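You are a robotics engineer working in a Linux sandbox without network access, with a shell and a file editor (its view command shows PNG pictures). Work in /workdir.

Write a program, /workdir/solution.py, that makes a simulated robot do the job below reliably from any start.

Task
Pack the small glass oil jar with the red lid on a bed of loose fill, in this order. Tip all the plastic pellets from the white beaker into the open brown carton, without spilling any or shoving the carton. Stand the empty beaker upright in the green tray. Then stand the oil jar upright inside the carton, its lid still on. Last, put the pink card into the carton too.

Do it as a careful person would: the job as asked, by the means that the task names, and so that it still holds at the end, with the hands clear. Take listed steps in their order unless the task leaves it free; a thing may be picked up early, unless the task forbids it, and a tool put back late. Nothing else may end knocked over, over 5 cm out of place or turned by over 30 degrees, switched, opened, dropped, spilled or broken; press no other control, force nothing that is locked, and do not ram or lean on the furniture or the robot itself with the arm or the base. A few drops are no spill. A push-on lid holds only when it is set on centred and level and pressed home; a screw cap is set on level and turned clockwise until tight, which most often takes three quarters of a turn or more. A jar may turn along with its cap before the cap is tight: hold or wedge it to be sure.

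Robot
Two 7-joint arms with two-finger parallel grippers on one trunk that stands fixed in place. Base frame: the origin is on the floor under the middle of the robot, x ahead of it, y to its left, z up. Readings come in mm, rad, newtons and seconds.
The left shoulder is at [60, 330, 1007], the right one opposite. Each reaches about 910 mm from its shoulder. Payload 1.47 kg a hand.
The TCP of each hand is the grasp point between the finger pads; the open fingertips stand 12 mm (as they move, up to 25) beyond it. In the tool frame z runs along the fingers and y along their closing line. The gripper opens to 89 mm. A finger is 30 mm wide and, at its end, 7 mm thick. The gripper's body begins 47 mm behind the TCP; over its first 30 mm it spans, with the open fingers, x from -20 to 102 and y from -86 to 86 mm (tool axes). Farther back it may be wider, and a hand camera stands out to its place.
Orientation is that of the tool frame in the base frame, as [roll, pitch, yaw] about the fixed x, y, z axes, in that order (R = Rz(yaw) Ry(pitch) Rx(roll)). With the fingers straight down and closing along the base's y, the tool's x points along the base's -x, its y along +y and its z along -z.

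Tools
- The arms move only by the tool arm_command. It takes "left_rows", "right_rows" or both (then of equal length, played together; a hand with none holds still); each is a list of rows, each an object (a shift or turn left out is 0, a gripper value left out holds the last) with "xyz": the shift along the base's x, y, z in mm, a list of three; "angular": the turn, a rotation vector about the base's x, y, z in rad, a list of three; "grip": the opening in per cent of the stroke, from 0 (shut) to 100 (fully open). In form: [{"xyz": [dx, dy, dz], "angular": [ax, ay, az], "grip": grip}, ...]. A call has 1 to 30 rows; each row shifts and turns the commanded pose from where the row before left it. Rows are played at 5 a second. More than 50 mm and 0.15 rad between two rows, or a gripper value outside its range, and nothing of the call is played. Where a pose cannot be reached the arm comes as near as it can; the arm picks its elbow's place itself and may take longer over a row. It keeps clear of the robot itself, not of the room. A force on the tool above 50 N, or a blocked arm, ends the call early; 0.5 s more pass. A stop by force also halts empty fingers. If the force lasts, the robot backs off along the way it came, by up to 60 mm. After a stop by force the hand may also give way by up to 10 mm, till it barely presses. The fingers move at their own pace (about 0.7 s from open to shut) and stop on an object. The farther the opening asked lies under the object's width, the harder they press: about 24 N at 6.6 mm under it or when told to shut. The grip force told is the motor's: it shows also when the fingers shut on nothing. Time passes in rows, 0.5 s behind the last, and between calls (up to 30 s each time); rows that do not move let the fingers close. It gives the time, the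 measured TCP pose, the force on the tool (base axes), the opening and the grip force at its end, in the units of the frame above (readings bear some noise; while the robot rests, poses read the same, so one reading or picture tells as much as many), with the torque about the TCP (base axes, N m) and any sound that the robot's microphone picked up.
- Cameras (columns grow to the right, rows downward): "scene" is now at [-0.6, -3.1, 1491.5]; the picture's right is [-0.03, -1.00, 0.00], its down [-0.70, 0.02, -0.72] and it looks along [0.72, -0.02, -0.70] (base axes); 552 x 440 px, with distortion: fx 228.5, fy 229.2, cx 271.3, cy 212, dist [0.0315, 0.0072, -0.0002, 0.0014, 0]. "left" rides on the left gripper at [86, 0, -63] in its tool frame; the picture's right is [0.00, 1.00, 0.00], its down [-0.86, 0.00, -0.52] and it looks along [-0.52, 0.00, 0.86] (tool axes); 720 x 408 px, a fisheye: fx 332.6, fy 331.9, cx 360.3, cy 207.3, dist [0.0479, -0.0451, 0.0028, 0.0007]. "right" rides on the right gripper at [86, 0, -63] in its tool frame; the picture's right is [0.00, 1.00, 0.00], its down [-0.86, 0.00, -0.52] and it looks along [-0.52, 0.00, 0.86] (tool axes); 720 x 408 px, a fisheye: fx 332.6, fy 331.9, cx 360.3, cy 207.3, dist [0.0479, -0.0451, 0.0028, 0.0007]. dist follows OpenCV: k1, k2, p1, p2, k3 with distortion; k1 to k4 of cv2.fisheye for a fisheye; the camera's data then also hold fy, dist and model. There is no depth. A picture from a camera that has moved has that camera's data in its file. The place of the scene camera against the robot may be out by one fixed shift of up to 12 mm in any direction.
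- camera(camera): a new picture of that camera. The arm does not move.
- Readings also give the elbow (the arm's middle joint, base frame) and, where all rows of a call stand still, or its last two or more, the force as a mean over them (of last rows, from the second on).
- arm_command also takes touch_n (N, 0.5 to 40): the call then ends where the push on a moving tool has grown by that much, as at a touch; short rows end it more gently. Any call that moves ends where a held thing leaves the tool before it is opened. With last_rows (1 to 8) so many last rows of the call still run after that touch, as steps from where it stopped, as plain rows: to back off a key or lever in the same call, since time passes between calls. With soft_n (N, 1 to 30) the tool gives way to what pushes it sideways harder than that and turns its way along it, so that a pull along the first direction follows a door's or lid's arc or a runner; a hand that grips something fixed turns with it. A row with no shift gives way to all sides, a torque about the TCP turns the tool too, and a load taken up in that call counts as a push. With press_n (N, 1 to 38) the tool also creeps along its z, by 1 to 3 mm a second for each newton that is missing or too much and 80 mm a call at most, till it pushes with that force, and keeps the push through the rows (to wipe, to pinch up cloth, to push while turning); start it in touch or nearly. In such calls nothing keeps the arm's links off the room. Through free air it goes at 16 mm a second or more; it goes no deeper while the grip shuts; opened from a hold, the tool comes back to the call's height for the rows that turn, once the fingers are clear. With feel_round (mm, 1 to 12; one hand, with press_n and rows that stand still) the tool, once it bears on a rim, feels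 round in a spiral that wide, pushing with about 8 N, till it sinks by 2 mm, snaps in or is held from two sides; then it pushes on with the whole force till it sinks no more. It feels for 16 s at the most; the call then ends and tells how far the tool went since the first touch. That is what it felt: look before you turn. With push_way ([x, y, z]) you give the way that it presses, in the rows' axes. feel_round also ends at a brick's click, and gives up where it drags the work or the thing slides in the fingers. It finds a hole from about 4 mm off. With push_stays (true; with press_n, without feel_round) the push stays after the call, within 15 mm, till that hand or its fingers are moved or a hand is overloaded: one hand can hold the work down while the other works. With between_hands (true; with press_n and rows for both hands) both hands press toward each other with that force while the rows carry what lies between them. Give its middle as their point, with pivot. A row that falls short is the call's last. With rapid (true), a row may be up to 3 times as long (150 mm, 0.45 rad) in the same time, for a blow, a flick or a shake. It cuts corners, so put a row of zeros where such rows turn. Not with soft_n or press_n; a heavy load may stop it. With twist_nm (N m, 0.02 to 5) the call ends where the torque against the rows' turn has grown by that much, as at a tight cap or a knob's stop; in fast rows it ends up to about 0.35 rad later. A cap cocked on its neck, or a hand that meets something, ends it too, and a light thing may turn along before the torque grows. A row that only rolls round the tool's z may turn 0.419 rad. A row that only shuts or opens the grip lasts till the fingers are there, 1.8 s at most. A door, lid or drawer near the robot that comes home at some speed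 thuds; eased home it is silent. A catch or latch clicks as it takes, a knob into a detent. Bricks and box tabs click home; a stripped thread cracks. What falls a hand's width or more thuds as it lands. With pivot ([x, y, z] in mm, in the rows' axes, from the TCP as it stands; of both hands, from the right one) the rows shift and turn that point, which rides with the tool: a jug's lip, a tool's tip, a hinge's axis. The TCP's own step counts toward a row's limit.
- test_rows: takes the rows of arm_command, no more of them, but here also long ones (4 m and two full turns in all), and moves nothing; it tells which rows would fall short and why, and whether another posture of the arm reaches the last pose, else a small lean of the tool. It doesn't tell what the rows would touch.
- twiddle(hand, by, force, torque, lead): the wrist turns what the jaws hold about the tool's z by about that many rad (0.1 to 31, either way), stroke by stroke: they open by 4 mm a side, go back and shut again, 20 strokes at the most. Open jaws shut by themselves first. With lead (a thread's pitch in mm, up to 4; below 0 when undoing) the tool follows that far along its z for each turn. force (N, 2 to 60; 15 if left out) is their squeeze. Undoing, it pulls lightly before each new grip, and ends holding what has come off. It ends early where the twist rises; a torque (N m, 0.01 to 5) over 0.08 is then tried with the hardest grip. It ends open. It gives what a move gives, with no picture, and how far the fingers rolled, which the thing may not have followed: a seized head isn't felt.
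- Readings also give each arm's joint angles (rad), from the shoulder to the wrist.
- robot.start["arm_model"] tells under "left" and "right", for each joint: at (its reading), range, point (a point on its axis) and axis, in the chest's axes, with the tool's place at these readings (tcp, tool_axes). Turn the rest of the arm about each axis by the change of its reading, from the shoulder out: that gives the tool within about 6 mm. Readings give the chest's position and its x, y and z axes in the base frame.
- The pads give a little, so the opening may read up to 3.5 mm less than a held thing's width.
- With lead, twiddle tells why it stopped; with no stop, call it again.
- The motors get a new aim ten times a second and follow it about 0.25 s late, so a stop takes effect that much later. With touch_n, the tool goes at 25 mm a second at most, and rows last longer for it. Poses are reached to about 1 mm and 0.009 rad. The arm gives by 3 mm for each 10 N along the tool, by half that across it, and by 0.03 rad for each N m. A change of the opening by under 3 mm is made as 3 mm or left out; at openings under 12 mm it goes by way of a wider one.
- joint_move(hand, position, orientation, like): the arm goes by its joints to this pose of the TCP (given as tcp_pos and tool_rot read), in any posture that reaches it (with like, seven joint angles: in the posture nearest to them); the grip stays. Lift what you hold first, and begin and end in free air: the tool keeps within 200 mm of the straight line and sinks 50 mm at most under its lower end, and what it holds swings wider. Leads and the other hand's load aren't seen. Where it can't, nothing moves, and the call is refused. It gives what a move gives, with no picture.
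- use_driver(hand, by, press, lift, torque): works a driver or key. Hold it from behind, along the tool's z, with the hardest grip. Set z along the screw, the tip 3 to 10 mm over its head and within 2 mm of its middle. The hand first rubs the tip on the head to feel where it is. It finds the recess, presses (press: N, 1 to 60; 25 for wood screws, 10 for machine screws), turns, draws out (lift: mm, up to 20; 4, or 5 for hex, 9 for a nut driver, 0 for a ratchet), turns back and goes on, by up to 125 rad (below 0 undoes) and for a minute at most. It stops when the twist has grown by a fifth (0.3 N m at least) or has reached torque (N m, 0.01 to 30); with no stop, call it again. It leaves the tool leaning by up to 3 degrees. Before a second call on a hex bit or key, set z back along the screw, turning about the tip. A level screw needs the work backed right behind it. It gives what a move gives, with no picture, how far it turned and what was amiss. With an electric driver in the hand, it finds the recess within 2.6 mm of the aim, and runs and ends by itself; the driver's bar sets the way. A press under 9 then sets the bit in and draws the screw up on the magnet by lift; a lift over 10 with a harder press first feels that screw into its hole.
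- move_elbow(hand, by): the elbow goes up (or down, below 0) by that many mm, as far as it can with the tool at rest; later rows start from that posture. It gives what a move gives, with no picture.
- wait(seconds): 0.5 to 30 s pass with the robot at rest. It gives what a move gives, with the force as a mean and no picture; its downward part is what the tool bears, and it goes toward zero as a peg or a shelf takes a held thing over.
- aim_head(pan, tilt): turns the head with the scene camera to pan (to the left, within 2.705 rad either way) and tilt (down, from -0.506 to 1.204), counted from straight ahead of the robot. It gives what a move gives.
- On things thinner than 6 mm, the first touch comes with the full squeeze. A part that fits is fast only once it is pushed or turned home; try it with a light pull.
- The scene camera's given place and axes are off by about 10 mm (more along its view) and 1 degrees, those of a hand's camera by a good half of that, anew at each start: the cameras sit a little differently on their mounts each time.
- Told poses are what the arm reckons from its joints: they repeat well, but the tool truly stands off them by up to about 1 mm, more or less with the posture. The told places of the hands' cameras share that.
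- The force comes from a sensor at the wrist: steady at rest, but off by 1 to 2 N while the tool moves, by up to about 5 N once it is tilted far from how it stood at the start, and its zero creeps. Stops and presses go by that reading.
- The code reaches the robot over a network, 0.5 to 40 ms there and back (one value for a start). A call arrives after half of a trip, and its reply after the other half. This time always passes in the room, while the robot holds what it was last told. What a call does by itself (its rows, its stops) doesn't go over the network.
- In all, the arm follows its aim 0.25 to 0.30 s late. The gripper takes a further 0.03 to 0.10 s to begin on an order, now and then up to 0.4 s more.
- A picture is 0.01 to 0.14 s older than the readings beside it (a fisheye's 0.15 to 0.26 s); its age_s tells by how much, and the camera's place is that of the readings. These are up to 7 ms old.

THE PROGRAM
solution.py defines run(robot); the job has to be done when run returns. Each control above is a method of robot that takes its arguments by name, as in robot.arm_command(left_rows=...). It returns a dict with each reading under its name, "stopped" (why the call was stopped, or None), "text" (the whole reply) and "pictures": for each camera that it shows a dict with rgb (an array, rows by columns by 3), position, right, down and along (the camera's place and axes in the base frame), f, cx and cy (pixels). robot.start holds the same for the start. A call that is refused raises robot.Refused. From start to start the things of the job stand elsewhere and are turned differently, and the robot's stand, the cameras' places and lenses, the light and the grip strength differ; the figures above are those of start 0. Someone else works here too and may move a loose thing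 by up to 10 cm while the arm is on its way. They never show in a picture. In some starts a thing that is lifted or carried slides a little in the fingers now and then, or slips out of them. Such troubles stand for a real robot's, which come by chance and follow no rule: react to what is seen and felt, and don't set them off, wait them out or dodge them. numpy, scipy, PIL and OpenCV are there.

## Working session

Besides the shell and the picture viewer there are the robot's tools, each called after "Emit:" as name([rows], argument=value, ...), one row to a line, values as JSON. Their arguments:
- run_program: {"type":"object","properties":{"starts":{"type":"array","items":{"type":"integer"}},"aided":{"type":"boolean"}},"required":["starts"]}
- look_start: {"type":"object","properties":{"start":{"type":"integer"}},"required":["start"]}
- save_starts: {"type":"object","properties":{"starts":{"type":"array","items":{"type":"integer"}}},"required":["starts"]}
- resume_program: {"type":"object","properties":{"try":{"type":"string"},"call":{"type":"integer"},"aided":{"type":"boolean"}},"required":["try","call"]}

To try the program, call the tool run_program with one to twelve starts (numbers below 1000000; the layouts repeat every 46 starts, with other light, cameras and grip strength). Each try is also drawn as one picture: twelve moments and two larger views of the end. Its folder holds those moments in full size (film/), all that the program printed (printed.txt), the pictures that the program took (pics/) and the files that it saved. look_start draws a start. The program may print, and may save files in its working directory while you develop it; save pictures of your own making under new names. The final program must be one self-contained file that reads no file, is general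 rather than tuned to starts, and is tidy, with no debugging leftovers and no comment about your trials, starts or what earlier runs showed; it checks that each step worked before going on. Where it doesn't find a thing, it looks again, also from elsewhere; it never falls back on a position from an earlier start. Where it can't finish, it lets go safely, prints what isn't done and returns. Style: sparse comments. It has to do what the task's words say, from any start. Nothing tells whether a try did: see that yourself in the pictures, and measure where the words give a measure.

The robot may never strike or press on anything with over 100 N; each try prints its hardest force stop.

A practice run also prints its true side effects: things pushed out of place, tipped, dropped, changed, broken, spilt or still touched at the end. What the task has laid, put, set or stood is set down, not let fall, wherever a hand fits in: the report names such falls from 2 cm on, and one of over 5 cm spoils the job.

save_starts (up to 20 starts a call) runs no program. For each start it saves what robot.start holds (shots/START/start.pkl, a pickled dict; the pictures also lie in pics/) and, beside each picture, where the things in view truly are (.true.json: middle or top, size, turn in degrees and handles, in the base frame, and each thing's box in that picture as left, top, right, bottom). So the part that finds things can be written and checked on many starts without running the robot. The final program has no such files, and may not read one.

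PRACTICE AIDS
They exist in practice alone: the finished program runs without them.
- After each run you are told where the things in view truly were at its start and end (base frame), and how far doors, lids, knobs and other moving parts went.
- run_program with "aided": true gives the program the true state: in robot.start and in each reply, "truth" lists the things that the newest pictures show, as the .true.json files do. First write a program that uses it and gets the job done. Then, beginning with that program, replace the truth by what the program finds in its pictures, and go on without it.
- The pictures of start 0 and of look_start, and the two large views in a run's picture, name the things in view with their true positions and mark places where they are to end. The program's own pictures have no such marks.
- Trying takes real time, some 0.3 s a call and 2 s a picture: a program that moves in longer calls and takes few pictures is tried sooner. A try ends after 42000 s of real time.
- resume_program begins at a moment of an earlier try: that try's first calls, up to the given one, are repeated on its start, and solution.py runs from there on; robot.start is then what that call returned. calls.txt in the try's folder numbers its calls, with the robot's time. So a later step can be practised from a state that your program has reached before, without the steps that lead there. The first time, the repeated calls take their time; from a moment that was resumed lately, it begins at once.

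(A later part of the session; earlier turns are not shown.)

```bash
cd /workdir/dev; cat src/b_vision.py
```

```text
# ---------------------------------------------------------------- seeing

class View:
    """One picture with its camera's geometry and white-balanced colours."""

    def __init__(self, picture, white=None):
        self.rgb = picture["rgb"]
        self.fisheye = picture["model"] == "fisheye"
        self.dist = np.array(picture["dist"], float)
        self.K = np.array([[picture["f"], 0, picture["cx"]], [0, picture["fy"], picture["cy"]], [0, 0, 1]])
        self.told_pos = np.array(picture["position"], float)
        axes = np.stack([picture["right"], picture["down"], picture["along"]], 1)
        self.told_axes = Rotation.from_matrix(axes).as_matrix()
        self.mount(np.zeros(6))
        smooth = cv2.GaussianBlur(self.rgb.astype(np.float32), (0, 0), 0.9) + 3
        self.white = np.median(smooth[smooth.min(2) > 25], 0) if white is None else white
        log = np.log(smooth / self.white)
        self.red, self.blue = log[..., 0] - log[..., 1], log[..., 2] - log[..., 1]
        self.light = np.log((smooth / self.white).mean(2))

    def mount(self, error):
        """Apply the camera's mounting error: a shift and a turn in its own axes."""
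        self.pos = self.told_pos + self.told_axes @ error[:3]
        self.axes = self.told_axes @ turn(error[3:])

    def pixels(self, points):
        x, y, z = np.moveaxis((points - self.pos) @ self.axes, -1, 0)
        k = self.dist
        if self.fisheye:
            off = np.hypot(x, y) + 1e-9
            angle = np.arctan2(off, z)
            gain = angle * np.polyval([k[3], k[2], k[1], k[0], 1], angle ** 2) / off
            u, v, seen = x * gain, y * gain, angle < 1.03
        else:
            a, b = x / np.maximum(z, 1), y / np.maximum(z, 1)
            rr = a * a + b * b
            gain = np.polyval([k[4], k[1], k[0], 1], rr)
            u = a * gain + 2 * k[2] * a * b + k[3] * (rr + 2 * a * a)
            v = b * gain + 2 * k[3] * a * b + k[2] * (rr + 2 * b * b)
            seen = z > 1
        uv = np.stack([u * self.K[0, 0] + self.K[0, 2], v * self.K[1, 1] + self.K[1, 2]], -1)
        return np.where(seen[..., None], uv, -1e3)

    def normals(self, points, ways):
        """The picture's unit normals to lines that run these ways through these points."""
        along = self.pixels(points + 0.2 * ways) - self.pixels(points)
        return along[:, ::-1] * (-1, 1) / (norm(along)[:, None] + 1e-9)

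    def on_plane(self, uv, z):
        undistort = cv2.fisheye.undistortPoints if self.fisheye else cv2.undistortPoints
        flat = undistort(np.asarray(uv, float).reshape(-1, 1, 2), self.K, self.dist).reshape(-1, 2)
        rays = np.c_[flat, np.ones(len(flat))] @ self.axes.T
        return self.pos + rays * (z - self.pos[2]) / np.minimum(rays[:, 2:], -0.02)

    def read(self, image, uv):
        """Values of an image at pixel places; NaN outside it."""
        uv = uv.astype(np.float32)
        return cv2.remap(image.astype(np.float32), uv[..., 0], uv[..., 1], cv2.INTER_LINEAR,
                         borderMode=cv2.BORDER_CONSTANT, borderValue=np.nan)

    def sample(self, image, points):
        return self.read(image, self.pixels(points))

    def grain(self, point):
        """The size of a pixel at that point, in mm."""
        return norm(point - self.pos) / self.K[0, 0]

    def mask(self, colour):
        red, blue = self.red, self.blue
        if colour == "pink":
            found = (red > 0.2) & (red < 0.65) & (blue > 0.1) & (blue > 0.25 * red) & (blue < red + 0.02)
        elif colour == "green":
            found = (red < -0.3) & (blue < -0.12) & (blue > red)
        elif colour == "red":
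            found = (red > 0.62) & (abs(blue) < 0.28)
        else:
            found = (red > 0.1) & (red < 0.55) & (blue < -0.16) & (blue > -0.3 - 1.2 * red)
        found = cv2.morphologyEx(found.astype(np.uint8), cv2.MORPH_OPEN, np.ones((3, 3)))
        return cv2.morphologyEx(found, cv2.MORPH_CLOSE, np.ones((3, 3)))


def calibrate(view, light, pos, rot, width):
    """A hand camera's mounting error, from where it shows the open fingers; None if they don't show well."""
    runs = [np.linspace(*ends, 11) for ends in np.array(FINGER_EDGES) + (0, width / 2, 0)]
    edge = np.vstack([run * (1, side, 1) for side in (1, -1) for run in runs]) @ rot.T + pos
    way = np.vstack([np.gradient(run, axis=0) * (side, 1, side) for side in (1, -1) for run in runs]) @ rot.T
    view.mount(np.zeros(6))
    outward = view.normals(edge, way)
    ticks = np.arange(-15, 15.1, 1.25)
    shifts = np.stack(np.meshgrid(ticks, ticks, 2 * ticks), -1).reshape(-1, 3)
    uv = view.pixels(edge - (shifts @ view.axes.T)[:, None])
    rise = view.read(light, uv + 2.5 * outward) - view.read(light, uv - 2.5 * outward)
    usual = np.array([5, 5, 10, 0.008, 0.008, 0.008])
    best, most = None, 0.55
    for shift in shifts[np.argsort(-np.tanh(np.nan_to_num(rise) / 0.3).mean(1))[:6]]:
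        error = np.r_[shift, 0, 0, 0]
        for span in (5, 3, 2):
            view.mount(error)
            lines = view.pixels(edge)[:, None] + outward[:, None] * np.arange(-span, span + 0.01, 0.1)[:, None]
            outer, inner = (np.exp(view.read(light, lines + side * outward[:, None])) for side in (1, -1))
            rise = gaussian_filter1d(np.nan_to_num(outer - inner), 5, axis=1, mode="nearest")
            peak = rise.argmax(1)
            good = (rise.max(1) > 0.04) & (peak % (rise.shape[1] - 1) > 0)
            seen = lines[np.arange(len(peak)), peak]

            def misfit(u):
                view.mount(u)
                return np.r_[((view.pixels(edge) - seen) * outward).sum(1)[good], u / usual]

            fit = least_squares(misfit, error, x_scale=usual, loss="cauchy", f_scale=0.7, max_nfev=15)
            error = fit.x
        agreeing = np.exp(-fit.fun[:-6] ** 2).sum() / len(edge)
        if agreeing > most:
            best, most = error, agreeing
    return best


def grid(place, xs, ys):
    x, y = np.meshgrid(xs, ys, indexing="ij")
    return place.world(np.stack([x, y, 0 * x], -1))


def slab(length, width, z, cut=0.0):
    """The corners of a level rectangle, cut off by so much."""
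    corners = [(length / 2 - a, width / 2 - b) for a, b in ((cut, 0), (0, cut))][:1 + (cut > 0)]
    return np.array([(i * x, j * y, z) for x, y in corners for i in (-1, 1) for j in (-1, 1)])


def circle(radius, count, z=0.0):
    return heading(np.arange(count) * 2 * np.pi / count) * radius + UP * z


SOLIDS = {
    "carton": ("brown", np.vstack([slab(*CARTON[:2], 0), slab(*CARTON)])),
    "tray": ("green", np.vstack([slab(*(TRAY[:2] - 8), 0, 6), slab(*TRAY, 6)])),
    "card": ("pink", slab(*CARD)),
    "jar": ("red", np.vstack([circle(LID_R, 16, JAR_H - LID_H), circle(LID_R, 16, JAR_H - 1.5),
                              circle(LID_R - 1, 16, JAR_H)])),
}


def outline(view, points, z):
    """The outline that these points show to the camera, cast on a level plane."""
    cast = view.pos + (points - view.pos) * ((z - view.pos[2]) / (points[:, 2:] - view.pos[2]))
    return cast[cv2.convexHull(cast[:, :2].astype(np.float32), returnPoints=False).ravel(), :2]


def outside(polygon, points):
    edges = np.roll(polygon, -1, 0) - polygon
    normals = edges[:, ::-1] * (1, -1) / norm(edges)[:, None]
    return (points @ normals.T - (polygon * normals).sum(1)).max(1)


def find_solid(view, name, allowed, foot=BENCH_Z, least=0.6):
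    """Fit a thing's outline to the patches of its colour; None unless enough of the outline shows."""
    colour, shape = SOLIDS[name]
    z = foot + shape[:, 2].mean()
    contours, _ = cv2.findContours(view.mask(colour), cv2.RETR_EXTERNAL, cv2.CHAIN_APPROX_NONE)
    best, best_share = None, least
    for contour in sorted(contours, key=len, reverse=True)[:12]:
        edge = view.on_plane(contour[::1 + len(contour) // 400, 0], z)
        middle = level(edge.mean(0), foot)
        if len(edge) < 15 or not allowed(middle):
            continue
        expected = cv2.contourArea(outline(view, shape + middle, z).astype(np.float32))
        if not 0.35 < cv2.contourArea(edge[:, :2].astype(np.float32)) / expected < 1.5:
            continue
        slant = norm(edge - view.pos) / (view.pos[2] - z)
        grain = view.grain(edge) * np.sqrt(slant)

        def misfit(u):
            off = outside(outline(view, Place(level(u, foot), u[2]).world(shape), z), edge[:, :2]) / grain + 0.5
            return np.where(off > 0, off / np.sqrt(1 + abs(off) / 4), off / np.sqrt(1 + off ** 2 / 3))

        yaws = [0.0] if name == "jar" else np.arange(6) * 30 * DEG
        fits = [least_squares(misfit, level(middle, yaw), x_scale=(1, 1, 0.01), max_nfev=40) for yaw in yaws]
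        u = min(fits, key=lambda fit: fit.cost).x
        place = Place(level(u, foot), 0.0 if name == "jar" else wrap(u[2], np.pi))
        polygon = outline(view, place.world(shape), z)
        closed = np.vstack([polygon, polygon[:1]])
        run = np.r_[0, np.cumsum(norm(np.diff(closed, axis=0)))]
        marks = np.stack([np.interp(np.linspace(0, run[-1], 100), run, c) for c in closed.T], 1)
        gaps = norm(marks[:, None] - edge[None, :, :2])
        share = np.mean((gaps < 2 * grain + np.maximum(0.015 * np.ptp(shape[:, 0]), slant)).any(1))
        if share > best_share and allowed(place.pos):
            best, best_share = place, share
    return best


def lid_sag(view, foot):
    """How far the lid shows below its place on a jar whose foot is here."""
    red, sags, scores = view.mask("red") * 2.0 - 1, np.arange(0, 70, 2), []
    for sag in sags:
        corners = view.pixels(SOLIDS["jar"][1] + foot - UP * sag).astype(np.int32)
        patch = cv2.fillConvexPoly(np.zeros(red.shape, np.uint8), cv2.convexHull(corners), 1)
        scores.append(red[patch > 0].sum())
    return sags[np.argmax(scores)]


def find_fallen_jar(view, near):
    """An olive body with a red end: the point of its axis in the lid, heading for the foot; None if there is none."""
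    olive = (view.blue < -0.1) & (view.red < 0.03) & (view.red > -0.3)
    along, across = np.arange(25, 125, 4), np.arange(-42, 43, 4)
    weights = np.where(abs(across) < JAR_R, 1 / 14, -1 / 8)
    best, most = None, 0.4
    for lid in view.on_plane(cv2.connectedComponentsWithStats(view.mask("red"))[3], BENCH_Z + JAR_R)[1:]:
        if norm((lid - near)[:2]) < 350:
            for yaw in np.arange(0, 360, 2) * DEG:
                score = np.nan_to_num(view.sample(olive, grid(Place(lid, yaw), along, across))).mean(0) @ weights
                if score > most:
                    best, most = Place(lid, yaw), score
    print("   fallen", most)
    return best


def find_rim(view, middle, span, allowed):
    """Search a level square about that point for the beaker's bright rim."""
    grain = view.grain(middle)
    step = max(1.0, 0.6 * grain)
    gap = max(4.0, 2.4 * grain)
    pad = int((RIM_R + gap) / step) + 2
    count = int(span / step)
    ticks = np.arange(-count - pad, count + pad + 1) * step
    points = grid(Place(middle), ticks, ticks)
    light = view.sample(view.light, points)

    def shifted(offset):
        i, j = np.rint(offset[:2] / step).astype(int) + pad
        return light[i:i + 2 * count + 1, j:j + 2 * count + 1]

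    score = 0
    for way in circle(1, 40):
        ridge = shifted(way * RIM_R) - np.maximum(shifted(way * (RIM_R - gap)), shifted(way * (RIM_R + gap)))
        score = score + np.nan_to_num(np.clip(ridge, -0.06, 0.1)) / 40
    points = points[pad:-pad, pad:-pad]
    score = np.where(allowed(points), score, -1)
    return points.reshape(-1, 3)[score.argmax()], score.max()


def fit_rim(view, middle, reach=5.0):
    """Refine the middle of a level rim in all three directions; None if too little of it shows."""
    ways, height = circle(1, 90), middle[2]
    for span in (reach, 2.5, 2.0):
        ring = middle + RIM_R * ways
        uv = view.pixels(ring)
        normal = view.normals(ring, np.cross(UP, ways))
        scale = max(1.0, 1.0 / view.grain(middle))
        ticks = np.arange(-(span + 4) * scale, (span + 4) * scale + 0.01, 0.5)
        lines = view.read(view.light, uv[:, None] + normal[:, None] * ticks[:, None])
        lines = gaussian_filter1d(lines, scale, axis=1)
        gap = int(6 * scale)
        ridge = np.nan_to_num(lines[:, gap:-gap] - np.maximum(lines[:, :-2 * gap], lines[:, 2 * gap:]), nan=-1)
        good = ridge.max(1) > 0.03
        if good.mean() < 0.45:
            return None
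        seen = (uv + normal * ticks[gap + ridge.argmax(1), None])[good]

        def misfit(u):
            off = ((view.pixels(u + RIM_R * ways[good]) - seen) * normal[good]).sum(1) / scale
            return np.r_[off, (u[2] - height) / 0.7]

        fit = least_squares(misfit, middle, loss="cauchy", f_scale=0.6, max_nfev=25)
        middle = fit.x
    return middle if np.sum(abs(fit.fun) < 1) > 0.5 * len(ways) else None


def pellets_show(view, foot, yaw):
    """Whether there are round bright spots on the beaker's floor, in the part that is seen along this heading."""
    ticks = np.arange(-40, 40.1, 0.5)
    light = view.sample(np.log(view.rgb.mean(2) + 8), grid(Place(foot + UP * 10, yaw), ticks, ticks))
    light = cv2.GaussianBlur(np.nan_to_num(light, nan=np.nanmedian(light)), (0, 0), 4)
    (xx, xy), (_, yy) = (np.gradient(slope) for slope in np.gradient(light))
    roundness = -(xx + yy) / 2 - np.hypot((xx - yy) / 2, xy)
    x, y = np.meshgrid(ticks, ticks, indexing="ij")
    return roundness[(np.hypot(x, y) < 31) & (x > -8)].max() > 0.008


def find_edge(view, line, along, across, tilts):
    """The straight fall from the bench's bright top to its side, near a line with the top on its left."""
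    best = (-1.0, line)
    tint = cv2.GaussianBlur(np.hypot(view.red, view.blue), (0, 0), 1.0)
    gap = max(1, int(round(1.5 * view.grain(line.pos) / (across[1] - across[0]))))
    for tilt in tilts:
        trial = Place(line.pos, line.yaw + tilt)
        light, plain = (view.sample(image, grid(trial, along, across)) for image in (view.light, tint))
        rise = np.where(plain[:, 2 * gap:] < 0.18, light[:, 2 * gap:] - light[:, :-2 * gap], 0)
        score = np.tanh(np.nan_to_num(rise) / 0.3).mean(0) * np.sqrt(np.nan_to_num(np.exp(light)).mean(0)[2 * gap:])
        if score.max() > best[0]:
            best = (score.max(), Place(trial.world([0, across[gap + score.argmax()], 0]), trial.yaw))
    return best


def find_bench(view):
    """The bench's near corner; its x runs along the front edge and its y along the pillar's side."""
    ahead = Place(np.array([500.0, -150.0, BENCH_Z]), -45 * DEG)
    front_score, front = find_edge(view, ahead, np.arange(-250, 450, 6), np.arange(-200, 200, 2),
                                   np.arange(-15, 15.1, 0.5) * DEG)
    side = Place(front.world([-320, 0, 0]), front.yaw - np.pi / 2)
    side_score, side = find_edge(view, side, np.arange(-300, -10, 4), np.arange(-200, 200, 2), [0])
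    return Place(side.pos, front.yaw) if min(front_score, side_score) > 0.15 else None
```

```bash
cd /workdir/dev; cat src/c_plan.py
```

```text
# ---------------------------------------------------------------- planning

@dataclass
class Key:
    """A pose of the tool on a path, and what may come close on the way to it."""
    pos: np.ndarray
    rot: np.ndarray
    width: float = 89.0
    load: np.ndarray = None
    skip: tuple = ()
    touching: bool = False
    step: float = 20.0


@dataclass
class Route:
    keys: list
    cost: float = 0.0


def tool(yaw, pitch, roll=0.0):
    """A tool heading so, pitched down so; at roll 0 the camera is on top and the jaws close level."""
    flat = np.array([[0.0, 0, 1], [0, -1, 0], [1, 0, 0]])
    return turn(UP * yaw) @ turn([0, pitch, 0]) @ flat @ turn(UP * roll)


def tip_length(width):
    """How far the fingertips stand beyond the TCP at this opening."""
    return np.sqrt(55 ** 2 - (width / 2 - 8.6) ** 2) - 30


def hand_balls(width, touching):
    """Balls (x, y, z, radius) that cover the hand, in its own axes."""
    half, tip = width / 2, tip_length(width)
    pairs = [(0, half + 12, tip - 41, 16), (0, half + 26, tip - 61, 16), (0, half / 2 + 30, -74, 19),
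             (0, 19, -73, 25), (0, 14, -102, 40)]
    if not touching:
        pairs += [(x, half + 4, tip - back, 7) for x in (-8, 8) for back in (6, 20)]
    singles = [(84, 0, -68, 23), (70, 0, -100, 14), (56, 0, -128, 14), (0, 0, -137, 45), (0, 0, -177, 44),
               (0, 0, -217, 46), (0, 0, -257, 48)]
    return np.array([(x, side * y, z, r) for x, y, z, r in pairs for side in (-1, 1)] + singles, float)


def box(place, size, hollow=False):
    """The distance from an upright box that stands at this place, or from its walls alone."""
    def distance(points):
        local = place.local(points)
        over = abs(local[..., :2]) - np.asarray(size[:2]) / 2
        flat = norm(np.maximum(over, 0)) + np.minimum(over.max(-1), 0)
        return prism(abs(flat + 3) - 3 if hollow else flat, local[..., 2] - size[2])
    return distance


def post(foot, radius, height):
    return lambda points: prism(norm(points[..., :2] - foot[:2]) - radius, points[..., 2] - foot[2] - height)


def cloud(balls):
    return lambda points: np.min([norm(points - ball[:3]) - ball[3] for ball in balls], 0)


def prism(flat, above):
    return np.hypot(np.maximum(flat, 0), np.maximum(above, 0)) + np.minimum(np.maximum(flat, above), 0)


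class Arm:
    """The kinematics of one arm, worked for many postures at once."""

    def __init__(self, start, hand):
        model = start["arm_model"][hand]
        chest, origin = np.array(start["chest axes"]).T, np.array(start["chest position"])
        self.at = np.array(model["at"])
        self.low, self.high = np.array(model["range"]).T
        self.points = np.array(model["point"]) @ chest.T + origin
        self.axes = np.array(model["axis"]) @ chest.T
        self.axes /= norm(self.axes)[:, None]
        self.cross = np.cross(np.eye(3), self.axes[:, None])
        self.tcp = chest @ model["tcp"] + origin
        self.rot = Rotation.from_matrix(chest @ np.array(model["tool_axes"]).T).as_matrix()
        self.outward = np.sign((self.points[4] - self.points[3]) @ self.axes[4])

    def links(self, q):
        rot, shift = np.tile(np.eye(3), (len(q), 1, 1)), np.zeros((len(q), 3))
        points, axes = [], []
        for point, axis, cross, angle in zip(self.points, self.axes, self.cross, (q - self.at).T[..., None, None]):
            points.append(rot @ point + shift)
            axes.append(rot @ axis)
            rot = rot @ (np.eye(3) + np.sin(angle) * cross + (1 - np.cos(angle)) * (cross @ cross))
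            shift = points[-1] - rot @ point
        return rot @ self.tcp + shift, rot @ self.rot, np.stack(points, 1), np.stack(axes, 1)

    def solve(self, q, pos, rot, rounds):
        """Go to the poses by the least joint motion, as the arm does; also tells which were reached."""
        for left in range(rounds, -1, -1):
            now_pos, now_rot, points, axes = self.links(q)
            error = np.c_[(pos - now_pos) / 300, turn_between(now_rot, rot)]
            if not left:
                return q, norm(error) < 0.004
            rates = np.concatenate([np.cross(axes, now_pos[:, None] - points) / 300, axes], 2)
            damping = (1e-4 + 0.02 * norm(error) ** 2)[:, None, None] * np.eye(6)
            step = (rates @ np.linalg.solve(rates.swapaxes(1, 2) @ rates + damping, error[..., None]))[..., 0]
            q = np.clip(q + step / np.maximum(1, norm(step) / 0.8)[:, None], self.low, self.high)

    def balls(self, q, key):
        pos, rot, points, axes = self.links(q)
        own = hand_balls(key.width, key.touching)
        own = own if key.load is None else np.vstack([own, key.load])
        wrist, back, side = points[:, 5], -self.outward * axes[:, 4], axes[:, 5]
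        arm = [(wrist - 12 * side, 52), (wrist + 55 * side, 48), (wrist + 55 * side + 70 * back, 45), (points[:, 3], 105)]
        arm += [(wrist + length * back, 55) for length in (140, 210, 280)]
        centres = np.concatenate([pos[:, None] + own[:, :3] @ rot.swapaxes(1, 2), np.stack([c for c, _ in arm], 1)], 1)
        return centres, np.r_[own[:, 3], [radius for _, radius in arm]]

    def gaps(self, q, key, room):
        """For each posture, the gap to each part of the room."""
        centres, radii = self.balls(q, key)
        return np.stack([(room[name](centres) - radii).min(1) for name in room if name not in key.skip], 1)

    def elbow_rise(self, q):
        """The cosine of the elbow's swivel from its highest place; the arm keeps it above zero."""
        points = self.links(q)[2]
        reach = points[:, 5] - points[:, 1]
        normal, flat = np.cross(reach, points[:, 3] - points[:, 1]), np.cross(reach, UP)
        return (normal * flat).sum(1) / (norm(normal) * norm(flat) + 1e-9)

    def strain(self, q, key, room):
        """How near postures come to the joints' limits, a stretched or sunken elbow and the room; 1 is too near."""
        margin = np.minimum(np.minimum(q - self.low, self.high - q).min(1), q[:, 5] + 0.05)
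        elbow = np.maximum((0.9 - q[:, 3]) / 0.38, (0.6 - self.elbow_rise(q)) / 0.45)
        return np.c_[(0.5 - margin) / 0.33, elbow, (28 - self.gaps(q, key, room)) / 26]

    def trace(self, q, routes, room, borne=-np.inf):
        """Follow each posture's route; gives the end postures and the costs, infinite where it fails.

        On the way to the first key, strains up to those already borne do not bar the route.
        """
        q, worst, alive = q.copy(), np.zeros((len(q), 4)), np.ones(len(q), bool)
        costs = np.array([route.cost for route in routes], float)
        for index, key in enumerate(routes[0].keys):
            pos, rot, _, _ = self.links(q)
            shift = np.array([route.keys[index].pos for route in routes]) - pos
            spin = turn_between(rot, np.array([route.keys[index].rot for route in routes]))
            count = np.ceil(np.maximum(norm(shift) / 30, norm(spin) / 0.15) + 1e-6)
            for step in range(1, int(count.max()) + 1):
                now = alive & (count >= step)
                if now.any():
                    part = (step / count[now])[:, None]
                    new, reached = self.solve(q[now], pos[now] + shift[now] * part, turn(spin[now] * part) @ rot[now], 2)
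                    rush = (abs(new - q[now]).max(1) - 0.2) / 0.25
                    strain = self.strain(new, key, room)
                    if not index:
                        strain = np.where(strain < borne + 0.05, np.minimum(strain, 0.9), strain)
                    worst[now] = np.maximum(worst[now], np.c_[strain[:, :2], strain[:, 2:].max(1), rush])
                    costs[now] += 0.03 * norm(new - q[now])
                    q[now] = new
                    alive[now] = reached & (worst[now].max(1) < 1)
        return q, np.where(alive, worst ** 2 @ (1, 1, 3, 1) + costs, np.inf)

    def plan(self, stages, room, now, free, rng):
        """Choose one route of each stage, and if free, maybe a new posture to begin in; None if there is no way."""
        beam = [(0.0, None, now, [route]) for route in stages[0]]
        if free and beam:
            routes = stages[0] * int(np.clip(1500 // len(beam), 8, 100))
            seeds = rng.uniform((-2.2, -1.5, -2.4, 0.8, -2.6, 0.2, -2.6), (2.6, 1.5, 2.4, 2.7, 2.6, 2.4, 2.6),
                                (len(routes), 7))
            seeds[:len(beam)] = now
            starts, reached = self.solve(seeds, np.array([route.keys[0].pos for route in routes]),
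                                         np.array([route.keys[0].rot for route in routes]), 16)
            beam += [(0.15 + 0.06 * norm(q - now), q, q, [route]) for q, route, ok in zip(starts, routes, reached) if ok]
        for index, stage in enumerate(stages):
            if index:
                beam = [(cost, start, q, done + [route]) for cost, start, q, done in beam for route in stage]
            if not beam:
                return None
            borne = -np.inf if index else self.strain(now[None], stage[0].keys[0], room)
            ends, costs = self.trace(np.array([b[2] for b in beam]), [b[3][-1] for b in beam], room, borne)
            ranked = sorted(((b[0] + cost, b[1], q, b[3]) for b, q, cost in zip(beam, ends, costs) if cost < np.inf),
                            key=lambda b: b[0])
            beam = []
            for entry in ranked:
                if len(beam) < 36 and all(norm(entry[2] - kept[2]) > 0.4 for kept in beam):
                    beam.append(entry)
        return beam[0] if beam else None

    def swing(self, start, goal, key, room, rng):
        """Postures to pass, joint by joint, from one posture to another through free air; none if there is no way.

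        A load stays over the bench if it can.
        """
        part = np.linspace(0, 1, 24)[:, None]
        least = min(25, self.gaps(np.array([start, goal]), key, room).min() - 3)
        searches = [(spread, 30) for spread in (0.0, 0.3, 0.6) if key.load is not None]
        for spread, leeway in searches + [(spread, np.inf) for spread in (0.0, 0.3, 0.6, 1.0, 1.4)]:
            count = 250 if spread else 1
            vias = start + (goal - start) * np.tile([[0.3], [0.7]], (count, 1, 1))
            if spread:
                vias += rng.normal(0, spread, (count, 1, 7)) + rng.normal(0, spread / 3, (count, 2, 7))
                vias = np.clip(vias, self.low + 0.3, self.high - 0.3)
                vias[..., 5] = np.maximum(vias[..., 5], 0.3)
            ends = np.concatenate([np.tile(start, (count, 1, 1)), vias, np.tile(goal, (count, 1, 1))], 1)
            paths = (ends[:, :-1, None] + np.diff(ends, axis=1)[:, :, None] * part).reshape(-1, 7)
            gaps = self.gaps(paths, key, room).reshape(count, -1)
            rises = self.elbow_rise(paths).reshape(count, -1)
            fit = (gaps.min(1) > least) & (rises.min(1) > min(0.25, rises[0, 0] - 0.05, rises[0, -1] - 0.05))
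            overhangs = room["bench"](level(self.links(paths)[0], 0)).reshape(count, -1)
            fit &= overhangs.max(1) < max(0, *overhangs[0, [0, -1]]) + leeway
            lengths = np.where(fit, norm(np.diff(ends, axis=1)).sum(1), np.inf)
            if fit.any():
                return list(ends[lengths.argmin(), 1:]) if spread else [goal]
        return []
```

```bash
cd /workdir/dev; cat src/d_body.py
```

```text
# ---------------------------------------------------------------- moving and looking

THINGS = ("carton", "tray", "beaker", "jar", "card")
OTHER = {"left": "right", "right": "left"}
SIDE = {"left": 1, "right": -1}
CAMERA = np.array([86.0, 0.0, -63.0])
LOOKOUTS = [(320, 380, 1210), (430, 220, 1230), (470, 400, 1130), (300, 150, 1290)]


class Body:
    """The robot's arms and cameras, and what is known of the room."""

    def __init__(self, robot):
        self.robot = robot
        self.state = dict(robot.start)
        self.rng = np.random.default_rng(1)
        self.arms = {hand: Arm(robot.start, hand) for hand in OTHER}
        self.aims = {hand: self.pose(hand) for hand in OTHER}
        self.white = {hand: View(robot.start["pictures"][hand]).white for hand in OTHER}
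        self.mounts = {hand: np.zeros(6) for hand in OTHER}
        self.finger_shots = {hand: [] for hand in OTHER}
        self.held = dict.fromkeys(OTHER)
        self.exits = {hand: [] for hand in OTHER}
        self.bench = None
        self.things = {}
        self.variety = 0.0
        self.leeway = 12.0

    def call(self, control, **arguments):
        try:
            reply = getattr(self.robot, control)(**arguments)
        except self.robot.Refused as refusal:
            raise Trouble(f"{control} was refused: {refusal}")
        self.state.update(reply)
        if "blocked" in (reply.get("stopped") or ""):
            self.leeway = min(42.0, self.leeway + 10)
        return reply

    def pose(self, hand):
        rot = Rotation.from_euler("xyz", self.state[hand + "_tool_rot"]).as_matrix()
        return np.array(self.state[hand + "_tcp_pos"]), rot

    def posture(self, hand):
        return np.array(self.state[hand + "_joint angles"])

    def width(self, hand):
        return self.state[hand + "_gripper_width"]

    def room(self, hand):
        """Everything that this arm must keep off, by name."""
        bench, extra = self.bench, 2 * self.leeway
        room = {
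            "bench": box(Place(level(bench.world([1500, 600, 0]), 0), bench.yaw), (3000, 1200, BENCH_Z)),
            "pillar": box(Place(level(bench.world([-320, 850, 0]), 0), bench.yaw), (600 + extra, 600 + extra, 3000)),
            "plug": box(Place(bench.world([-5, 618, 0]), bench.yaw), (44, 46, 165)),
            "basket": box(Place(bench.world([795, 447, 0]), bench.yaw + 9 * DEG), (400, 320, 105)),
            "plate": box(Place(np.zeros(3)), (330, 960, 742)),
            "mast": post(np.array([-40.0, 0, 0]), 70, 1600),
            "shoulder": post(level(self.arms[hand].points[0], 0), 62, 1010),
        }
        other = OTHER[hand]
        arm, posture = self.arms[other], self.posture(other)[None]
        centres, radii = arm.balls(posture, Key(*self.pose(other)))
        upper = np.linspace(arm.points[0], arm.links(posture)[2][0, 3], 4)[:3]
        room["other arm"] = cloud(np.r_[np.c_[centres[0], radii + 25][radii >= 23], np.c_[upper, np.full(3, 100)]])
        room["other shoulder"] = post(level(arm.points[0], 0), 95, 1010)
        for name, place in self.things.items():
            if name == "carton" or name == "tray":
                room[name] = box(place, CARTON if name == "carton" else TRAY, hollow=True)
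            elif name != "card" and name not in self.held.values():
                room[name] = post(place.pos, *((BEAKER_R, BEAKER_H) if name == "beaker" else (JAR_R, JAR_H)))
        return room

    def plan(self, hand, stages, free=True):
        if self.variety:
            stages = [[replace(route, cost=route.cost + self.rng.uniform(0, self.variety)) for route in stages[0]], *stages[1:]]
        return self.arms[hand].plan(stages, self.room(hand), self.posture(hand), free, self.rng)

    def begin(self, hand, stages, free=True):
        """Plan the stages, go to where the first begins and give the keys of its route."""
        for _ in range(4):
            best = self.plan(hand, stages, free)
            if not best:
                continue
            _, posture, _, routes = best
            keys = routes[0].keys
            if posture is None:
                self.move(hand, keys[:1])
                return keys
            if self.transfer(hand, posture, keys[0]):
                return keys
        raise Trouble(f"the {hand} arm finds no clear way")

    def transfer(self, hand, goal, key):
        """Swing the arm into another posture through free air; gives whether it got there."""
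        key = Key(key.pos, key.rot, max(key.width, self.width(hand)), key.load)
        stops = self.arms[hand].swing(self.posture(hand), goal, key, self.room(hand), self.rng)
        return bool(stops) and all(self.hop(hand, self.posture(hand), stop) for stop in stops)

    def hop(self, hand, start, goal):
        """Turn the joints evenly from one posture to another, in parts if the way is long, bent or refused."""
        pos, rot, _, _ = self.arms[hand].links(np.linspace(start, goal, 9))
        bend, length = pos - np.linspace(pos[0], pos[-1], 9), norm(goal - start)
        if length < 1.25 and norm(bend).max() < 50 and bend[:, 2].min() > -20:
            try:
                reply = self.call("joint_move", hand=hand, position=pos[-1].tolist(), like=goal.tolist(),
                                  orientation=Rotation.from_matrix(rot[-1]).as_euler("xyz").tolist())
            except Trouble:
                if length < 0.3:
                    return False
            else:
                self.aims[hand] = self.pose(hand) if reply["stopped"] else (pos[-1], rot[-1])
                if reply["stopped"]:
                    raise Trouble(reply["stopped"])
                return abs(self.posture(hand) - goal).max() < 0.5
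        stops = np.linspace(start, goal, max(3, 2 + int(length / 1.2)))
        return all(self.hop(hand, *pair) for pair in zip(stops, stops[1:]))

    def move(self, hand, keys, step=32.0, swivel=0.12, **options):
        """Go straight from key to key. Gives whether a touch that was asked for ended the move."""
        pos, rot = self.aims[hand]
        steps = []
        for key in keys:
            change = np.r_[key.pos - pos, turn_between(rot, key.rot)]
            count = int(np.ceil(max(norm(change[:3]) / step, norm(change[3:]) / swivel, 1)))
            steps += [change / count] * count
            pos, rot = key.pos, key.rot
        if step > 12:
            steps = [steps[0] / 3, steps[0] * 2 / 3] + steps[1:]
            steps = steps[:-1] + [steps[-1] * 2 / 3, steps[-1] / 3]
        rows = [{"xyz": change[:3].tolist(), "angular": change[3:].tolist()} for change in steps]
        for first in range(0, len(rows), 30):
            stopped = self.call("arm_command", **{hand + "_rows": rows[first:first + 30]}, **options)["stopped"]
            if stopped:
                self.aims[hand] = self.pose(hand)
                if "touch_n" in options and "as much as was asked" in stopped:
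                    return True
                raise Trouble(stopped)
        now_pos, now_rot = self.pose(hand)
        astray = norm(now_pos - pos) > 6 or norm(turn_between(now_rot, rot)) > 0.06
        self.aims[hand] = (now_pos, now_rot) if astray else (pos, rot)
        if astray:
            raise Trouble(f"the {hand} hand fell short")
        return False

    def shift(self, hand, by, **options):
        pos, rot = self.aims[hand]
        return self.move(hand, [Key(pos + by, rot)], **options)

    def grip(self, hand, width):
        """Drive the jaws toward this opening and give the opening that results."""
        self.call("arm_command", **{hand + "_rows": [{"grip": min(100.0, width / 0.888)}, {}]})
        return self.width(hand)

    def leave(self, hand):
        """Take the way out that was noted on the way in."""
        while self.exits[hand]:
            key = self.exits[hand].pop()
            self.move(hand, [key], step=key.step, swivel=min(0.12, key.step / 100))

    def develop(self, hand, picture):
        view = View(picture, self.white[hand])
        shots = self.finger_shots[hand]
        if self.width(hand) > 88 and len(shots) < 5 and not self.exits[hand]:
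            shots.append(view.light)
            error = calibrate(view, np.mean(shots, 0), *self.pose(hand), self.width(hand))
            self.mounts[hand] = self.mounts[hand] if error is None else error
        view.mount(self.mounts[hand])
        return view

    def look(self, hand):
        self.call("wait", seconds=0.5)
        return self.develop(hand, self.call("camera", camera=hand)["pictures"][hand])

    def find(self, view, name, anywhere):
        """Where the picture shows a thing on the bench, near its last place unless anywhere will do; else None."""
        last = self.things.get(name)
        foot = last.pos[2] if last else BENCH_Z
        middle, span = (last.pos, 160) if last and not anywhere else (level(self.bench.world([450, 300, 0]), foot), 600)

        def allowed(points):
            x, y, _ = np.moveaxis(self.bench.local(points), -1, 0)
            return (x > -20) & (x < 1100) & (y > -40) & (y < 750) & (norm((points - middle)[..., :2]) < span)

        if name != "beaker":
            return find_solid(view, name, allowed, foot)
        rim, score = find_rim(view, middle + UP * BEAKER_H, min(span, 450), allowed)
        rim = fit_rim(view, rim) if score > 0.015 else None
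        return None if rim is None else Place(level(rim, foot))

    def notice(self, view, names=THINGS, anywhere=False):
        """Update the places of the things that a picture shows, and give their names."""
        seen = []
        for name in names:
            place = None if name in self.held.values() else self.find(view, name, anywhere)
            if place:
                place.doubt = 1.5 + 0.012 * norm(place.pos - view.pos) ** 2 / max(view.pos[2] - place.pos[2], 50)
                last = self.things.get(name, place)
                if place.doubt < 1.3 * last.doubt or apart(place, last) > 2 * place.doubt:
                    self.things[name] = place
                seen.append(name)
        return seen

    def see(self, name, hand):
        """A thing's place, confirmed by a new picture from this hand."""
        if name not in self.notice(self.look(hand)):
            raise Trouble(f"the {name} is not where it was")
        return self.things[name]

    def headings(self, hand, point, reach, step):
        """Headings to both sides of the one that leads from this hand's shoulder to the point."""
        way = point - self.arms[hand].points[0]
        return np.arctan2(way[1], way[0]) + np.arange(-reach, reach + 1, step) * DEG

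    def look_down(self, hand, point, height):
        """Take a picture from straight above a point; gives it and the names of the things it shows."""
        routes = []
        for yaw in self.headings(hand, point, 90, 30):
            for roll, pitch in ((0, 52), (np.pi, 122)):
                rot = tool(yaw, pitch * DEG, roll)
                routes.append(Route([Key(point + UP * height - rot @ CAMERA, rot)]))
        self.begin(hand, [routes])
        view = self.look(hand)
        return view, self.notice(view)

    def stand_by(self, hand, target, lookout=0):
        """Hold a hand high on its own side, with its camera facing the target."""
        routes = []
        for back in (0, 60, 120):
            eye = np.array(LOOKOUTS[lookout]) * (1, SIDE[hand], 1) + np.array([-0.5, 0.5 * SIDE[hand], 0.7]) * back
            sight = target - eye
            pitch = np.arctan2(-sight[2], norm(sight[:2])) + 35 * DEG
            rot = tool(np.arctan2(sight[1], sight[0]), pitch, np.pi)
            routes.append(Route([Key(eye - rot @ CAMERA, rot)], back / 200))
        self.begin(hand, [routes])

    def search(self, name, hands):
        """A thing's present place, seen by these hands from where they are or else from other lookouts."""
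        if any(name in self.notice(self.look(hand)) for hand in hands):
            return self.things[name]
        last = self.things.get(name)
        for lookout in (1, 2, 3, 0):
            for hand in hands:
                target = last.pos if last else self.bench.world([400 - 200 * SIDE[hand], 250 + 150 * SIDE[hand], 0])
                try:
                    self.stand_by(hand, target, lookout)
                except Trouble:
                    continue
                found = self.notice(self.look(hand), [name], anywhere=True)
                self.stand_by(hand, target)
                if found:
                    return self.things[name]
        raise Trouble(f"the {name} is nowhere to be seen")
```

```bash
cd /workdir/dev; sed -n 1,360p src/e_job.py
```

```text
# ---------------------------------------------------------------- the job

POURER, PACKER = "right", "left"

# The beaker is held from the side, this high above its foot and with the tool dipping so.
BEAKER_HOLD, BEAKER_DIP = 72.0, 12 * DEG
BEAKER_BALLS = np.vstack([np.c_[circle(33, 8, 119), np.full(8, 12)], np.c_[circle(28, 8, 11), np.full(8, 12)],
                          [(0, 0, 44, 41), (0, 0, 86, 43)]])
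# Tilt and height of the lip while pouring, and how far ahead of the lip the pellets settle.
POUR_ARC, POUR_THROW = [(0, 1010), (35, 968), (70, 917), (90, 892), (132, 870)], 60.0
JAR_HOLD, FALLEN_HOLD = 99.0, 76.0
JAR_BALLS = np.array([(0, 0, z, 30) for z in (26, 55, 84)], float)
# The card is slid until its middle lies this far inside the bench's edge, held this deep and let go at this opening.
CARD_REST, CARD_DEPTH, LAY_WIDTH = 12.0, 31.0, 22.0
# The openings at which the jaws hold each thing.
HOLDS = {"beaker": (74.0, 88.5), "jar": (42.0, 60.0), "fallen jar": (42.0, 60.0), "card": (0.7, 6.0)}


@dataclass
class Pinch(Route):
    """A way to take the card: its reach, span, roll and skew, how far to draw it out for a deeper hold,
    and then its far edge and its bulk in the tool's axes."""
    kind: tuple = ()
    draw: float = 0.0
    far: np.ndarray = None
    load: np.ndarray = None


def carried(balls, hold, rot):
    """Balls about a thing's foot, as seen from a tool that holds it so high."""
    return np.c_[(balls[:, :3] - UP * hold) @ rot, balls[:, 3]]


BEAKER_LOAD = carried(BEAKER_BALLS + (2, 0, 0, 0), BEAKER_HOLD, tool(0, BEAKER_DIP))


class Job(Body):
    def __init__(self, robot):
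        super().__init__(robot)
        self.origins = {}
        self.poured = False
        self.bed = None
        self.jar_grasp = None
        self.jar_home = None
        self.jar_seat = None
        self.rightings = []
        self.pinch = None
        self.lay_costs = {}
        self.edge_score = 0.0

    def survey(self):
        """Find the bench and all five things."""
        self.bench = self.bench or find_bench(View(self.robot.start["pictures"]["scene"]))
        for pan, tilt in product((0.0, -0.35, 0.35), (0.8, 0.6)):
            if not self.bench:
                self.call("aim_head", pan=pan, tilt=tilt)
                self.bench = find_bench(View(self.call("camera", camera="scene")["pictures"]["scene"]))
        if not self.bench:
            raise Trouble("the bench is not to be seen")
        for hand in OTHER:
            self.notice(self.look(hand))
        self.stand_by(POURER, self.bench.world([400, 200, 0]))
        view = self.look(POURER)
        self.notice(view)
        self.trace_front(view, 400, 380, 45, 3, 0.2)
        view, _ = self.look_down(PACKER, self.bench.world([20, 260, 0]), 430)
        self.stand_by(PACKER, self.bench.world([200, 250, 0]))
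        views = [view, self.look(PACKER)]
        self.notice(views[1])
        side = Place(self.bench.world([0, 260, 0]), self.bench.yaw - np.pi / 2)
        score, side = max((find_edge(view, side, np.arange(-280, 240, 4), np.arange(-35, 35, 1.0), [0]) for view in views),
                          key=lambda found: found[0])
        print("   side", round(score, 2), side.pos @ heading(-45 * DEG))
        if score > 0.12:
            self.bench = Place(side.world([260, 0, 0]), self.bench.yaw)
        for name in THINGS:
            if name not in self.things:
                self.search(name, list(OTHER))
        self.jar_home = self.things["jar"].pos

    def trace_front(self, view, x, length, span, tilt, least):
        """Correct the bench's front edge about this spot if it shows clearly enough; gives how clearly."""
        score, edge = find_edge(view, Place(self.bench.world([x, 0, 0]), self.bench.yaw), np.arange(-length, length, 3),
                                np.arange(-span, span, 0.5), np.arange(-tilt, tilt + 0.1, 0.25) * DEG)
        print("   edge", round(score, 2), edge.yaw / DEG, edge.pos @ heading(45 * DEG))
        if score < least:
            return 0.0
        self.bench = Place(edge.world([-x, 0, 0]), edge.yaw)
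        return score

    # Taking and putting

    def approach(self, hand, name, stages):
        """Bring the open hand around a thing, looking on the way and following the thing if it was moved."""
        for _ in range(4):
            planned = self.things[name].pos
            keys = self.begin(hand, stages())
            drift = self.see(name, hand).pos - planned
            if norm(drift) < 10:
                break
        for last, key in zip(keys, keys[1:-1]):
            if last is not keys[0]:
                drift = self.see(name, hand).pos - planned
            if norm(drift) > 14:
                raise Trouble(f"the {name} was moved")
            self.exits[hand].append(replace(last, pos=last.pos + drift))
            self.move(hand, [self.exits[hand][-1], replace(key, pos=key.pos + drift)], step=16)
        return keys[-1]

    def holds(self, hand, name):
        return HOLDS[name][0] < self.width(hand) < HOLDS[name][1] and self.state[hand + "_grasp_force"] > 3

    def sag(self, hand):
        """How far a held jar has slid down in the fingers."""
        if self.held[hand] != "jar":
            return 0
        sag = lid_sag(self.look(hand), self.pose(hand)[0] - UP * JAR_HOLD)
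        print("   sag", sag)
        return sag

    def clasp(self, hand, name, squeeze):
        opening = self.width(hand)
        self.grip(hand, squeeze)
        if not self.holds(hand, name):
            self.grip(hand, opening)
            raise Trouble(f"the jaws missed the {name}")

    def lift(self, hand, name, squeeze, top):
        """Shut the jaws on a thing, raise it to the key's height and check that it came along."""
        opening = self.width(hand)
        self.clasp(hand, name, squeeze)
        pos, rot = self.aims[hand]
        top = replace(top, pos=level(pos, top.pos[2]))
        self.origins[hand] = (opening, [top, Key(pos, rot)] + self.exits[hand][::-1])
        self.held[hand], self.exits[hand] = name, [top]
        self.move(hand, [Key(pos + UP * 12, rot)], step=4)
        self.leave(hand)
        if not self.holds(hand, name):
            raise Trouble(f"the {name} slipped out")

    def take(self, hand, name, stages, squeeze):
        self.grip(hand, 89)
        self.search(name, [hand, OTHER[hand]])
        self.lift(hand, name, squeeze, self.approach(hand, name, stages))

    def hover(self, hand, name, stages, free):
        """Go over the carton or the tray, and follow it if it was moved meanwhile."""
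        for _ in range(4):
            planned = self.things[name]
            keys = self.begin(hand, stages(), free)
            now = self.search(name, [OTHER[hand]])
            if apart(now, planned) < max(8, 1.5 * now.doubt):
                return keys
        raise Trouble(f"the {name} does not keep its place")

    def lower(self, hand, z, force):
        """Go down until the held thing touches, which is to come with the TCP near this height."""
        name, z = self.held[hand], z + self.sag(hand)
        if not self.holds(hand, name):
            raise Trouble(f"the {name} slipped out")
        pos, rot = self.aims[hand]
        self.exits[hand] = [Key(pos, rot)]
        self.move(hand, [Key(level(pos, z + 42), rot)], step=16)
        for _ in range(3):
            height = self.aims[hand][0][2]
            if not self.move(hand, [Key(level(pos, z - 30), rot)], step=1.8, touch_n=force):
                raise Trouble(f"nothing was felt under the {name}")
            if self.aims[hand][0][2] < z + 12 or height - self.aims[hand][0][2] < 2.5:
                break
        print("   rise", name, round(self.aims[hand][0][2] - z, 1))
        if self.aims[hand][0][2] > z + 26:
            raise Trouble(f"the {name} meets something too high up")

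    def release(self, hand, opening, keys):
        """Open the jaws and withdraw along the keys, of which the first is where the hand was to be."""
        offset = self.aims[hand][0] - keys[0].pos
        self.grip(hand, opening)
        self.held[hand] = None
        self.exits[hand] = [replace(key, pos=key.pos + offset) for key in keys[:0:-1]]
        self.leave(hand)

    def put_back(self, hand):
        """Set what the hand holds down where it came from."""
        name, (opening, keys) = self.held[hand], self.origins[hand]
        self.begin(hand, [[Route(keys[:1])]], name == "card")
        if name == "card":
            self.move(hand, [replace(keys[1], pos=keys[1].pos + UP * 30)], step=16)
            self.move(hand, keys[1:2], step=2, touch_n=3)
        else:
            self.lower(hand, keys[1].pos[2], 3)
        self.release(hand, opening, keys[1:])

    # The beaker

    def beaker_grasps(self):
        foot, routes = self.things["beaker"].pos, []
        for yaw in self.headings(POURER, foot, 90, 10):
            rot, way = tool(yaw, BEAKER_DIP), heading(yaw)
            pos = foot + UP * BEAKER_HOLD - 2 * way
            near = pos - 75 * rot[:, 2]
            routes.append(Route([Key(near - 20 * way + UP * 130, rot), Key(near, rot),
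                                 Key(pos - 34 * rot[:, 2], rot, skip=("beaker",)), Key(pos, rot, skip=("beaker",)),
                                 Key(pos + UP * 160, rot, load=BEAKER_LOAD, skip=("beaker", "bench"))]))
        return routes

    def pours(self):
        """Ways to tip the beaker about its lip and back, for a bed in the carton's farther half if may be."""
        carton, routes = self.things["carton"], []
        shoulder = self.arms[POURER].points[0]
        for end in (-1, 1):
            bed = carton.world([66 * end, 0, 0])
            cost = 0.3 + (norm(shoulder - carton.pos) - norm(shoulder - bed)) / 200
            for yaw in self.headings(POURER, bed, 75, 15):
                for side in (-1, 1):
                    ahead = heading(yaw)
                    way = side * np.cross(ahead, UP)
                    lip = bed - POUR_THROW * way
                    if np.any(abs(carton.local(lip)[:2]) > CARTON[:2] / 2 - 44):
                        continue
                    keys = []
                    for tilt, z in POUR_ARC + POUR_ARC[-2::-1]:
                        spin = turn(ahead * side * tilt * DEG)
                        pos = level(lip, z) - spin @ (UP * (BEAKER_H - BEAKER_HOLD) + BEAKER_R * way + 2 * ahead)
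                        keys.append(Key(pos, spin @ tool(yaw, BEAKER_DIP), load=BEAKER_LOAD, skip=("beaker",)))
                    routes.append(Route(keys, cost))
        return routes

    def beaker_stands(self):
        tray, routes = self.things["tray"], []
        for spot in ((0, 0), (-50, 0), (50, 0), (-50, -20), (-50, 20), (50, -20), (50, 20)):
            foot = tray.world([*spot, FLOOR])
            for yaw in self.headings(POURER, foot, 45, 15):
                rot = tool(yaw, BEAKER_DIP)
                pos = foot + UP * BEAKER_HOLD - 2 * heading(yaw)
                near = pos - 75 * rot[:, 2]
                routes.append(Route([Key(pos + UP * 160, rot, load=BEAKER_LOAD, skip=("beaker",)),
                                     Key(pos, rot, skip=("beaker",)), Key(near, rot, skip=("beaker",)),
                                     Key(near + UP * 140, rot, skip=("beaker",))], norm(np.array(spot) / (130, 40))))
        return routes

    def take_beaker(self):
        def stages():
            return [self.beaker_grasps()] + ([] if self.poured else [self.pours()]) + [self.beaker_stands()]

        if not self.held[POURER]:
            self.take(POURER, "beaker", stages, 77)

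    def pour(self):
        self.take_beaker()
        keys = self.hover(POURER, "carton", lambda: [self.pours(), self.beaker_stands()], False)
        if not self.holds(POURER, "beaker"):
            raise Trouble("the beaker slipped out")
        self.exits[POURER] = keys[:1]
        self.move(POURER, keys[1:3], step=8, swivel=0.07)
        self.exits[POURER] = keys[:3]
        self.move(POURER, keys[3:len(POUR_ARC)], step=4, swivel=0.035)
        self.call("wait", seconds=1.0)
        self.leave(POURER)
        pos, rot = self.pose(POURER)
        yaw = np.arctan2(rot[1, 2], rot[0, 2])
        if pellets_show(self.look(POURER), pos + 2 * heading(yaw) - UP * BEAKER_HOLD, yaw):
            raise Trouble("pellets are left in the beaker")
        self.poured = True

    def beaker_in_tray(self):
        beaker = self.things.get("beaker")
        return (beaker and not self.held[POURER]
                and np.all(abs(self.things["tray"].local(beaker.pos)[:2]) < TRAY[:2] / 2 - 30))

    def stand_beaker(self):
        if not self.beaker_in_tray():
            self.take_beaker()
            self.stand_by(PACKER, self.things["tray"].pos)
            keys = self.hover(POURER, "tray", lambda: [self.beaker_stands()], True)
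            self.lower(POURER, keys[1].pos[2], 3)
            self.things["beaker"] = Place(level(keys[1].pos, BENCH_Z + FLOOR), doubt=np.inf)
            self.release(POURER, 89, keys[1:])
        self.search("beaker", [POURER, PACKER])
        if not self.beaker_in_tray():
            raise Trouble("the beaker is not in the tray")

    # The jar

    def jar_grasps(self, dip, roll):
        foot, routes = self.things["jar"].pos, []
        load = carried(JAR_BALLS, JAR_HOLD, tool(0, dip, roll))
        for yaw in self.headings(PACKER, foot, 90, 15):
            rot = tool(yaw, dip, roll)
            pos = foot + UP * JAR_HOLD
            routes.append(Route([Key(pos - 130 * rot[:, 2] + UP * 30, rot), Key(pos - 64 * rot[:, 2], rot),
                                 Key(pos, rot, skip=("jar",)), Key(pos + UP * 150, rot, 56, load, ("jar", "bench"))]))
        return routes

    def jar_stands(self, dip, roll):
        foot, routes = self.things["carton"].world(self.bed), []
        load = carried(JAR_BALLS, JAR_HOLD, tool(0, dip, roll))
        for yaw in self.headings(PACKER, foot, 90, 15):
            rot = tool(yaw, dip, roll)
            pos = foot + UP * JAR_HOLD
            routes.append(Route([Key(pos + UP * 140, rot, 56, load, ("jar",)), Key(pos, rot, 76, load, ("jar", "bench")),
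                                 Key(pos - 70 * rot[:, 2], rot, 76, skip=("jar",)),
                                 Key(pos - 110 * rot[:, 2] + UP * 30, rot, 76, skip=("jar",))]))
        return routes

    def jar_stages(self):
        """The grasp and the setting down, with the tool as upright as reach and room allow."""
        options = []
        for dip in np.array([90, 70, 50, 30]) * DEG:
            for roll in (0, np.pi):
                best = self.plan(PACKER, [self.jar_grasps(dip, roll), self.jar_stands(dip, roll)])
                if best:
                    options.append((best[0] + 0.6 * np.cos(dip), dip, roll))
            if options and min(options)[0] < 0.8:
                break
        if not options:
            raise Trouble("the jar is out of reach")
        self.jar_grasp = min(options)[1:]
        return [self.jar_grasps(*self.jar_grasp), self.jar_stands(*self.jar_grasp)]

    def carton_floor(self, hand, colours):
        """Look into the carton from above: the points of its floor and what the picture shows there."""
        for _ in range(3):
            aimed = self.things["carton"]
            view, seen = self.look_down(hand, aimed.pos, 390)
            if "carton" in seen and apart(self.things["carton"], aimed) < 25:
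                points = grid(Place(np.zeros(3)), np.arange(-134, 135, 2.0), np.arange(-94, 95, 2.0)) + UP * (FLOOR + 5)
                return points, np.nan_to_num(view.sample(colours(view), self.things["carton"].world(points)))
        raise Trouble("the carton does not show from above")

    def find_bed(self):
        """The spot of the carton's floor that the pellets cover best."""
        points, grey = self.carton_floor(PACKER, lambda view: view.blue > -0.17)
        cover = cv2.GaussianBlur(grey, (0, 0), 11, borderType=cv2.BORDER_CONSTANT)
        cover[np.any(abs(points[..., :2]) > CARTON[:2] / 2 - 48, -1)] = 0
        print("   bed", cover.max(), points.reshape(-1, 3)[cover.argmax()], grey.sum() * 4)
        if cover.max() < 0.15:
            raise Trouble("no bed of pellets shows in the carton")
        self.bed = level(points.reshape(-1, 3)[cover.argmax()], FLOOR + 9)

    def fallen_grasps(self, jar, dip):
        pos, routes = jar.world([JAR_H - FALLEN_HOLD, 0, 0]), []
        for lean in (0, -12, 12):
            rot = turn(heading(jar.yaw) * lean * DEG) @ tool(jar.yaw, np.pi / 2 - dip, np.pi)
            grasp, load = pos - 6 * rot[:, 2], carried(JAR_BALLS, FALLEN_HOLD, tool(0, dip))
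            routes.append(Route([Key(grasp - 160 * rot[:, 2], rot, 76), Key(grasp, rot, 76, skip=("bench", "jar")),
                                 Key(grasp + UP * 190, rot, 56, load, ("bench", "jar"))], abs(lean) / 30))
        return routes

    def fallen_stands(self, dip):
        """Ways to stand the jar near its first place, or, if the hand would then point up, to lay it there handily."""
        load, routes = carried(JAR_BALLS, FALLEN_HOLD, tool(0, dip)), []
        spots = [self.jar_home + offset for offset in np.vstack([np.zeros(3), circle(70, 6)])]
        for foot in (spot for spot in spots if self.bench.local(spot)[0] > 45):
            for yaw in self.headings(PACKER, foot, 90, 30):
                rot, pos, cost = tool(yaw, dip), foot + UP * FALLEN_HOLD, norm(foot - self.jar_home) / 150
                if dip < 0:
                    rot, pos = tool(yaw, np.pi / 2 - dip, np.pi), foot + UP * JAR_R
                    laid = Place(pos - (JAR_H - FALLEN_HOLD) * heading(yaw), yaw)
                    cost = (self.plan(PACKER, [self.fallen_grasps(laid, 15 * DEG)]) or [np.inf])[0]
                pos, near = pos - 6 * rot[:, 2], pos - 70 * rot[:, 2]
```

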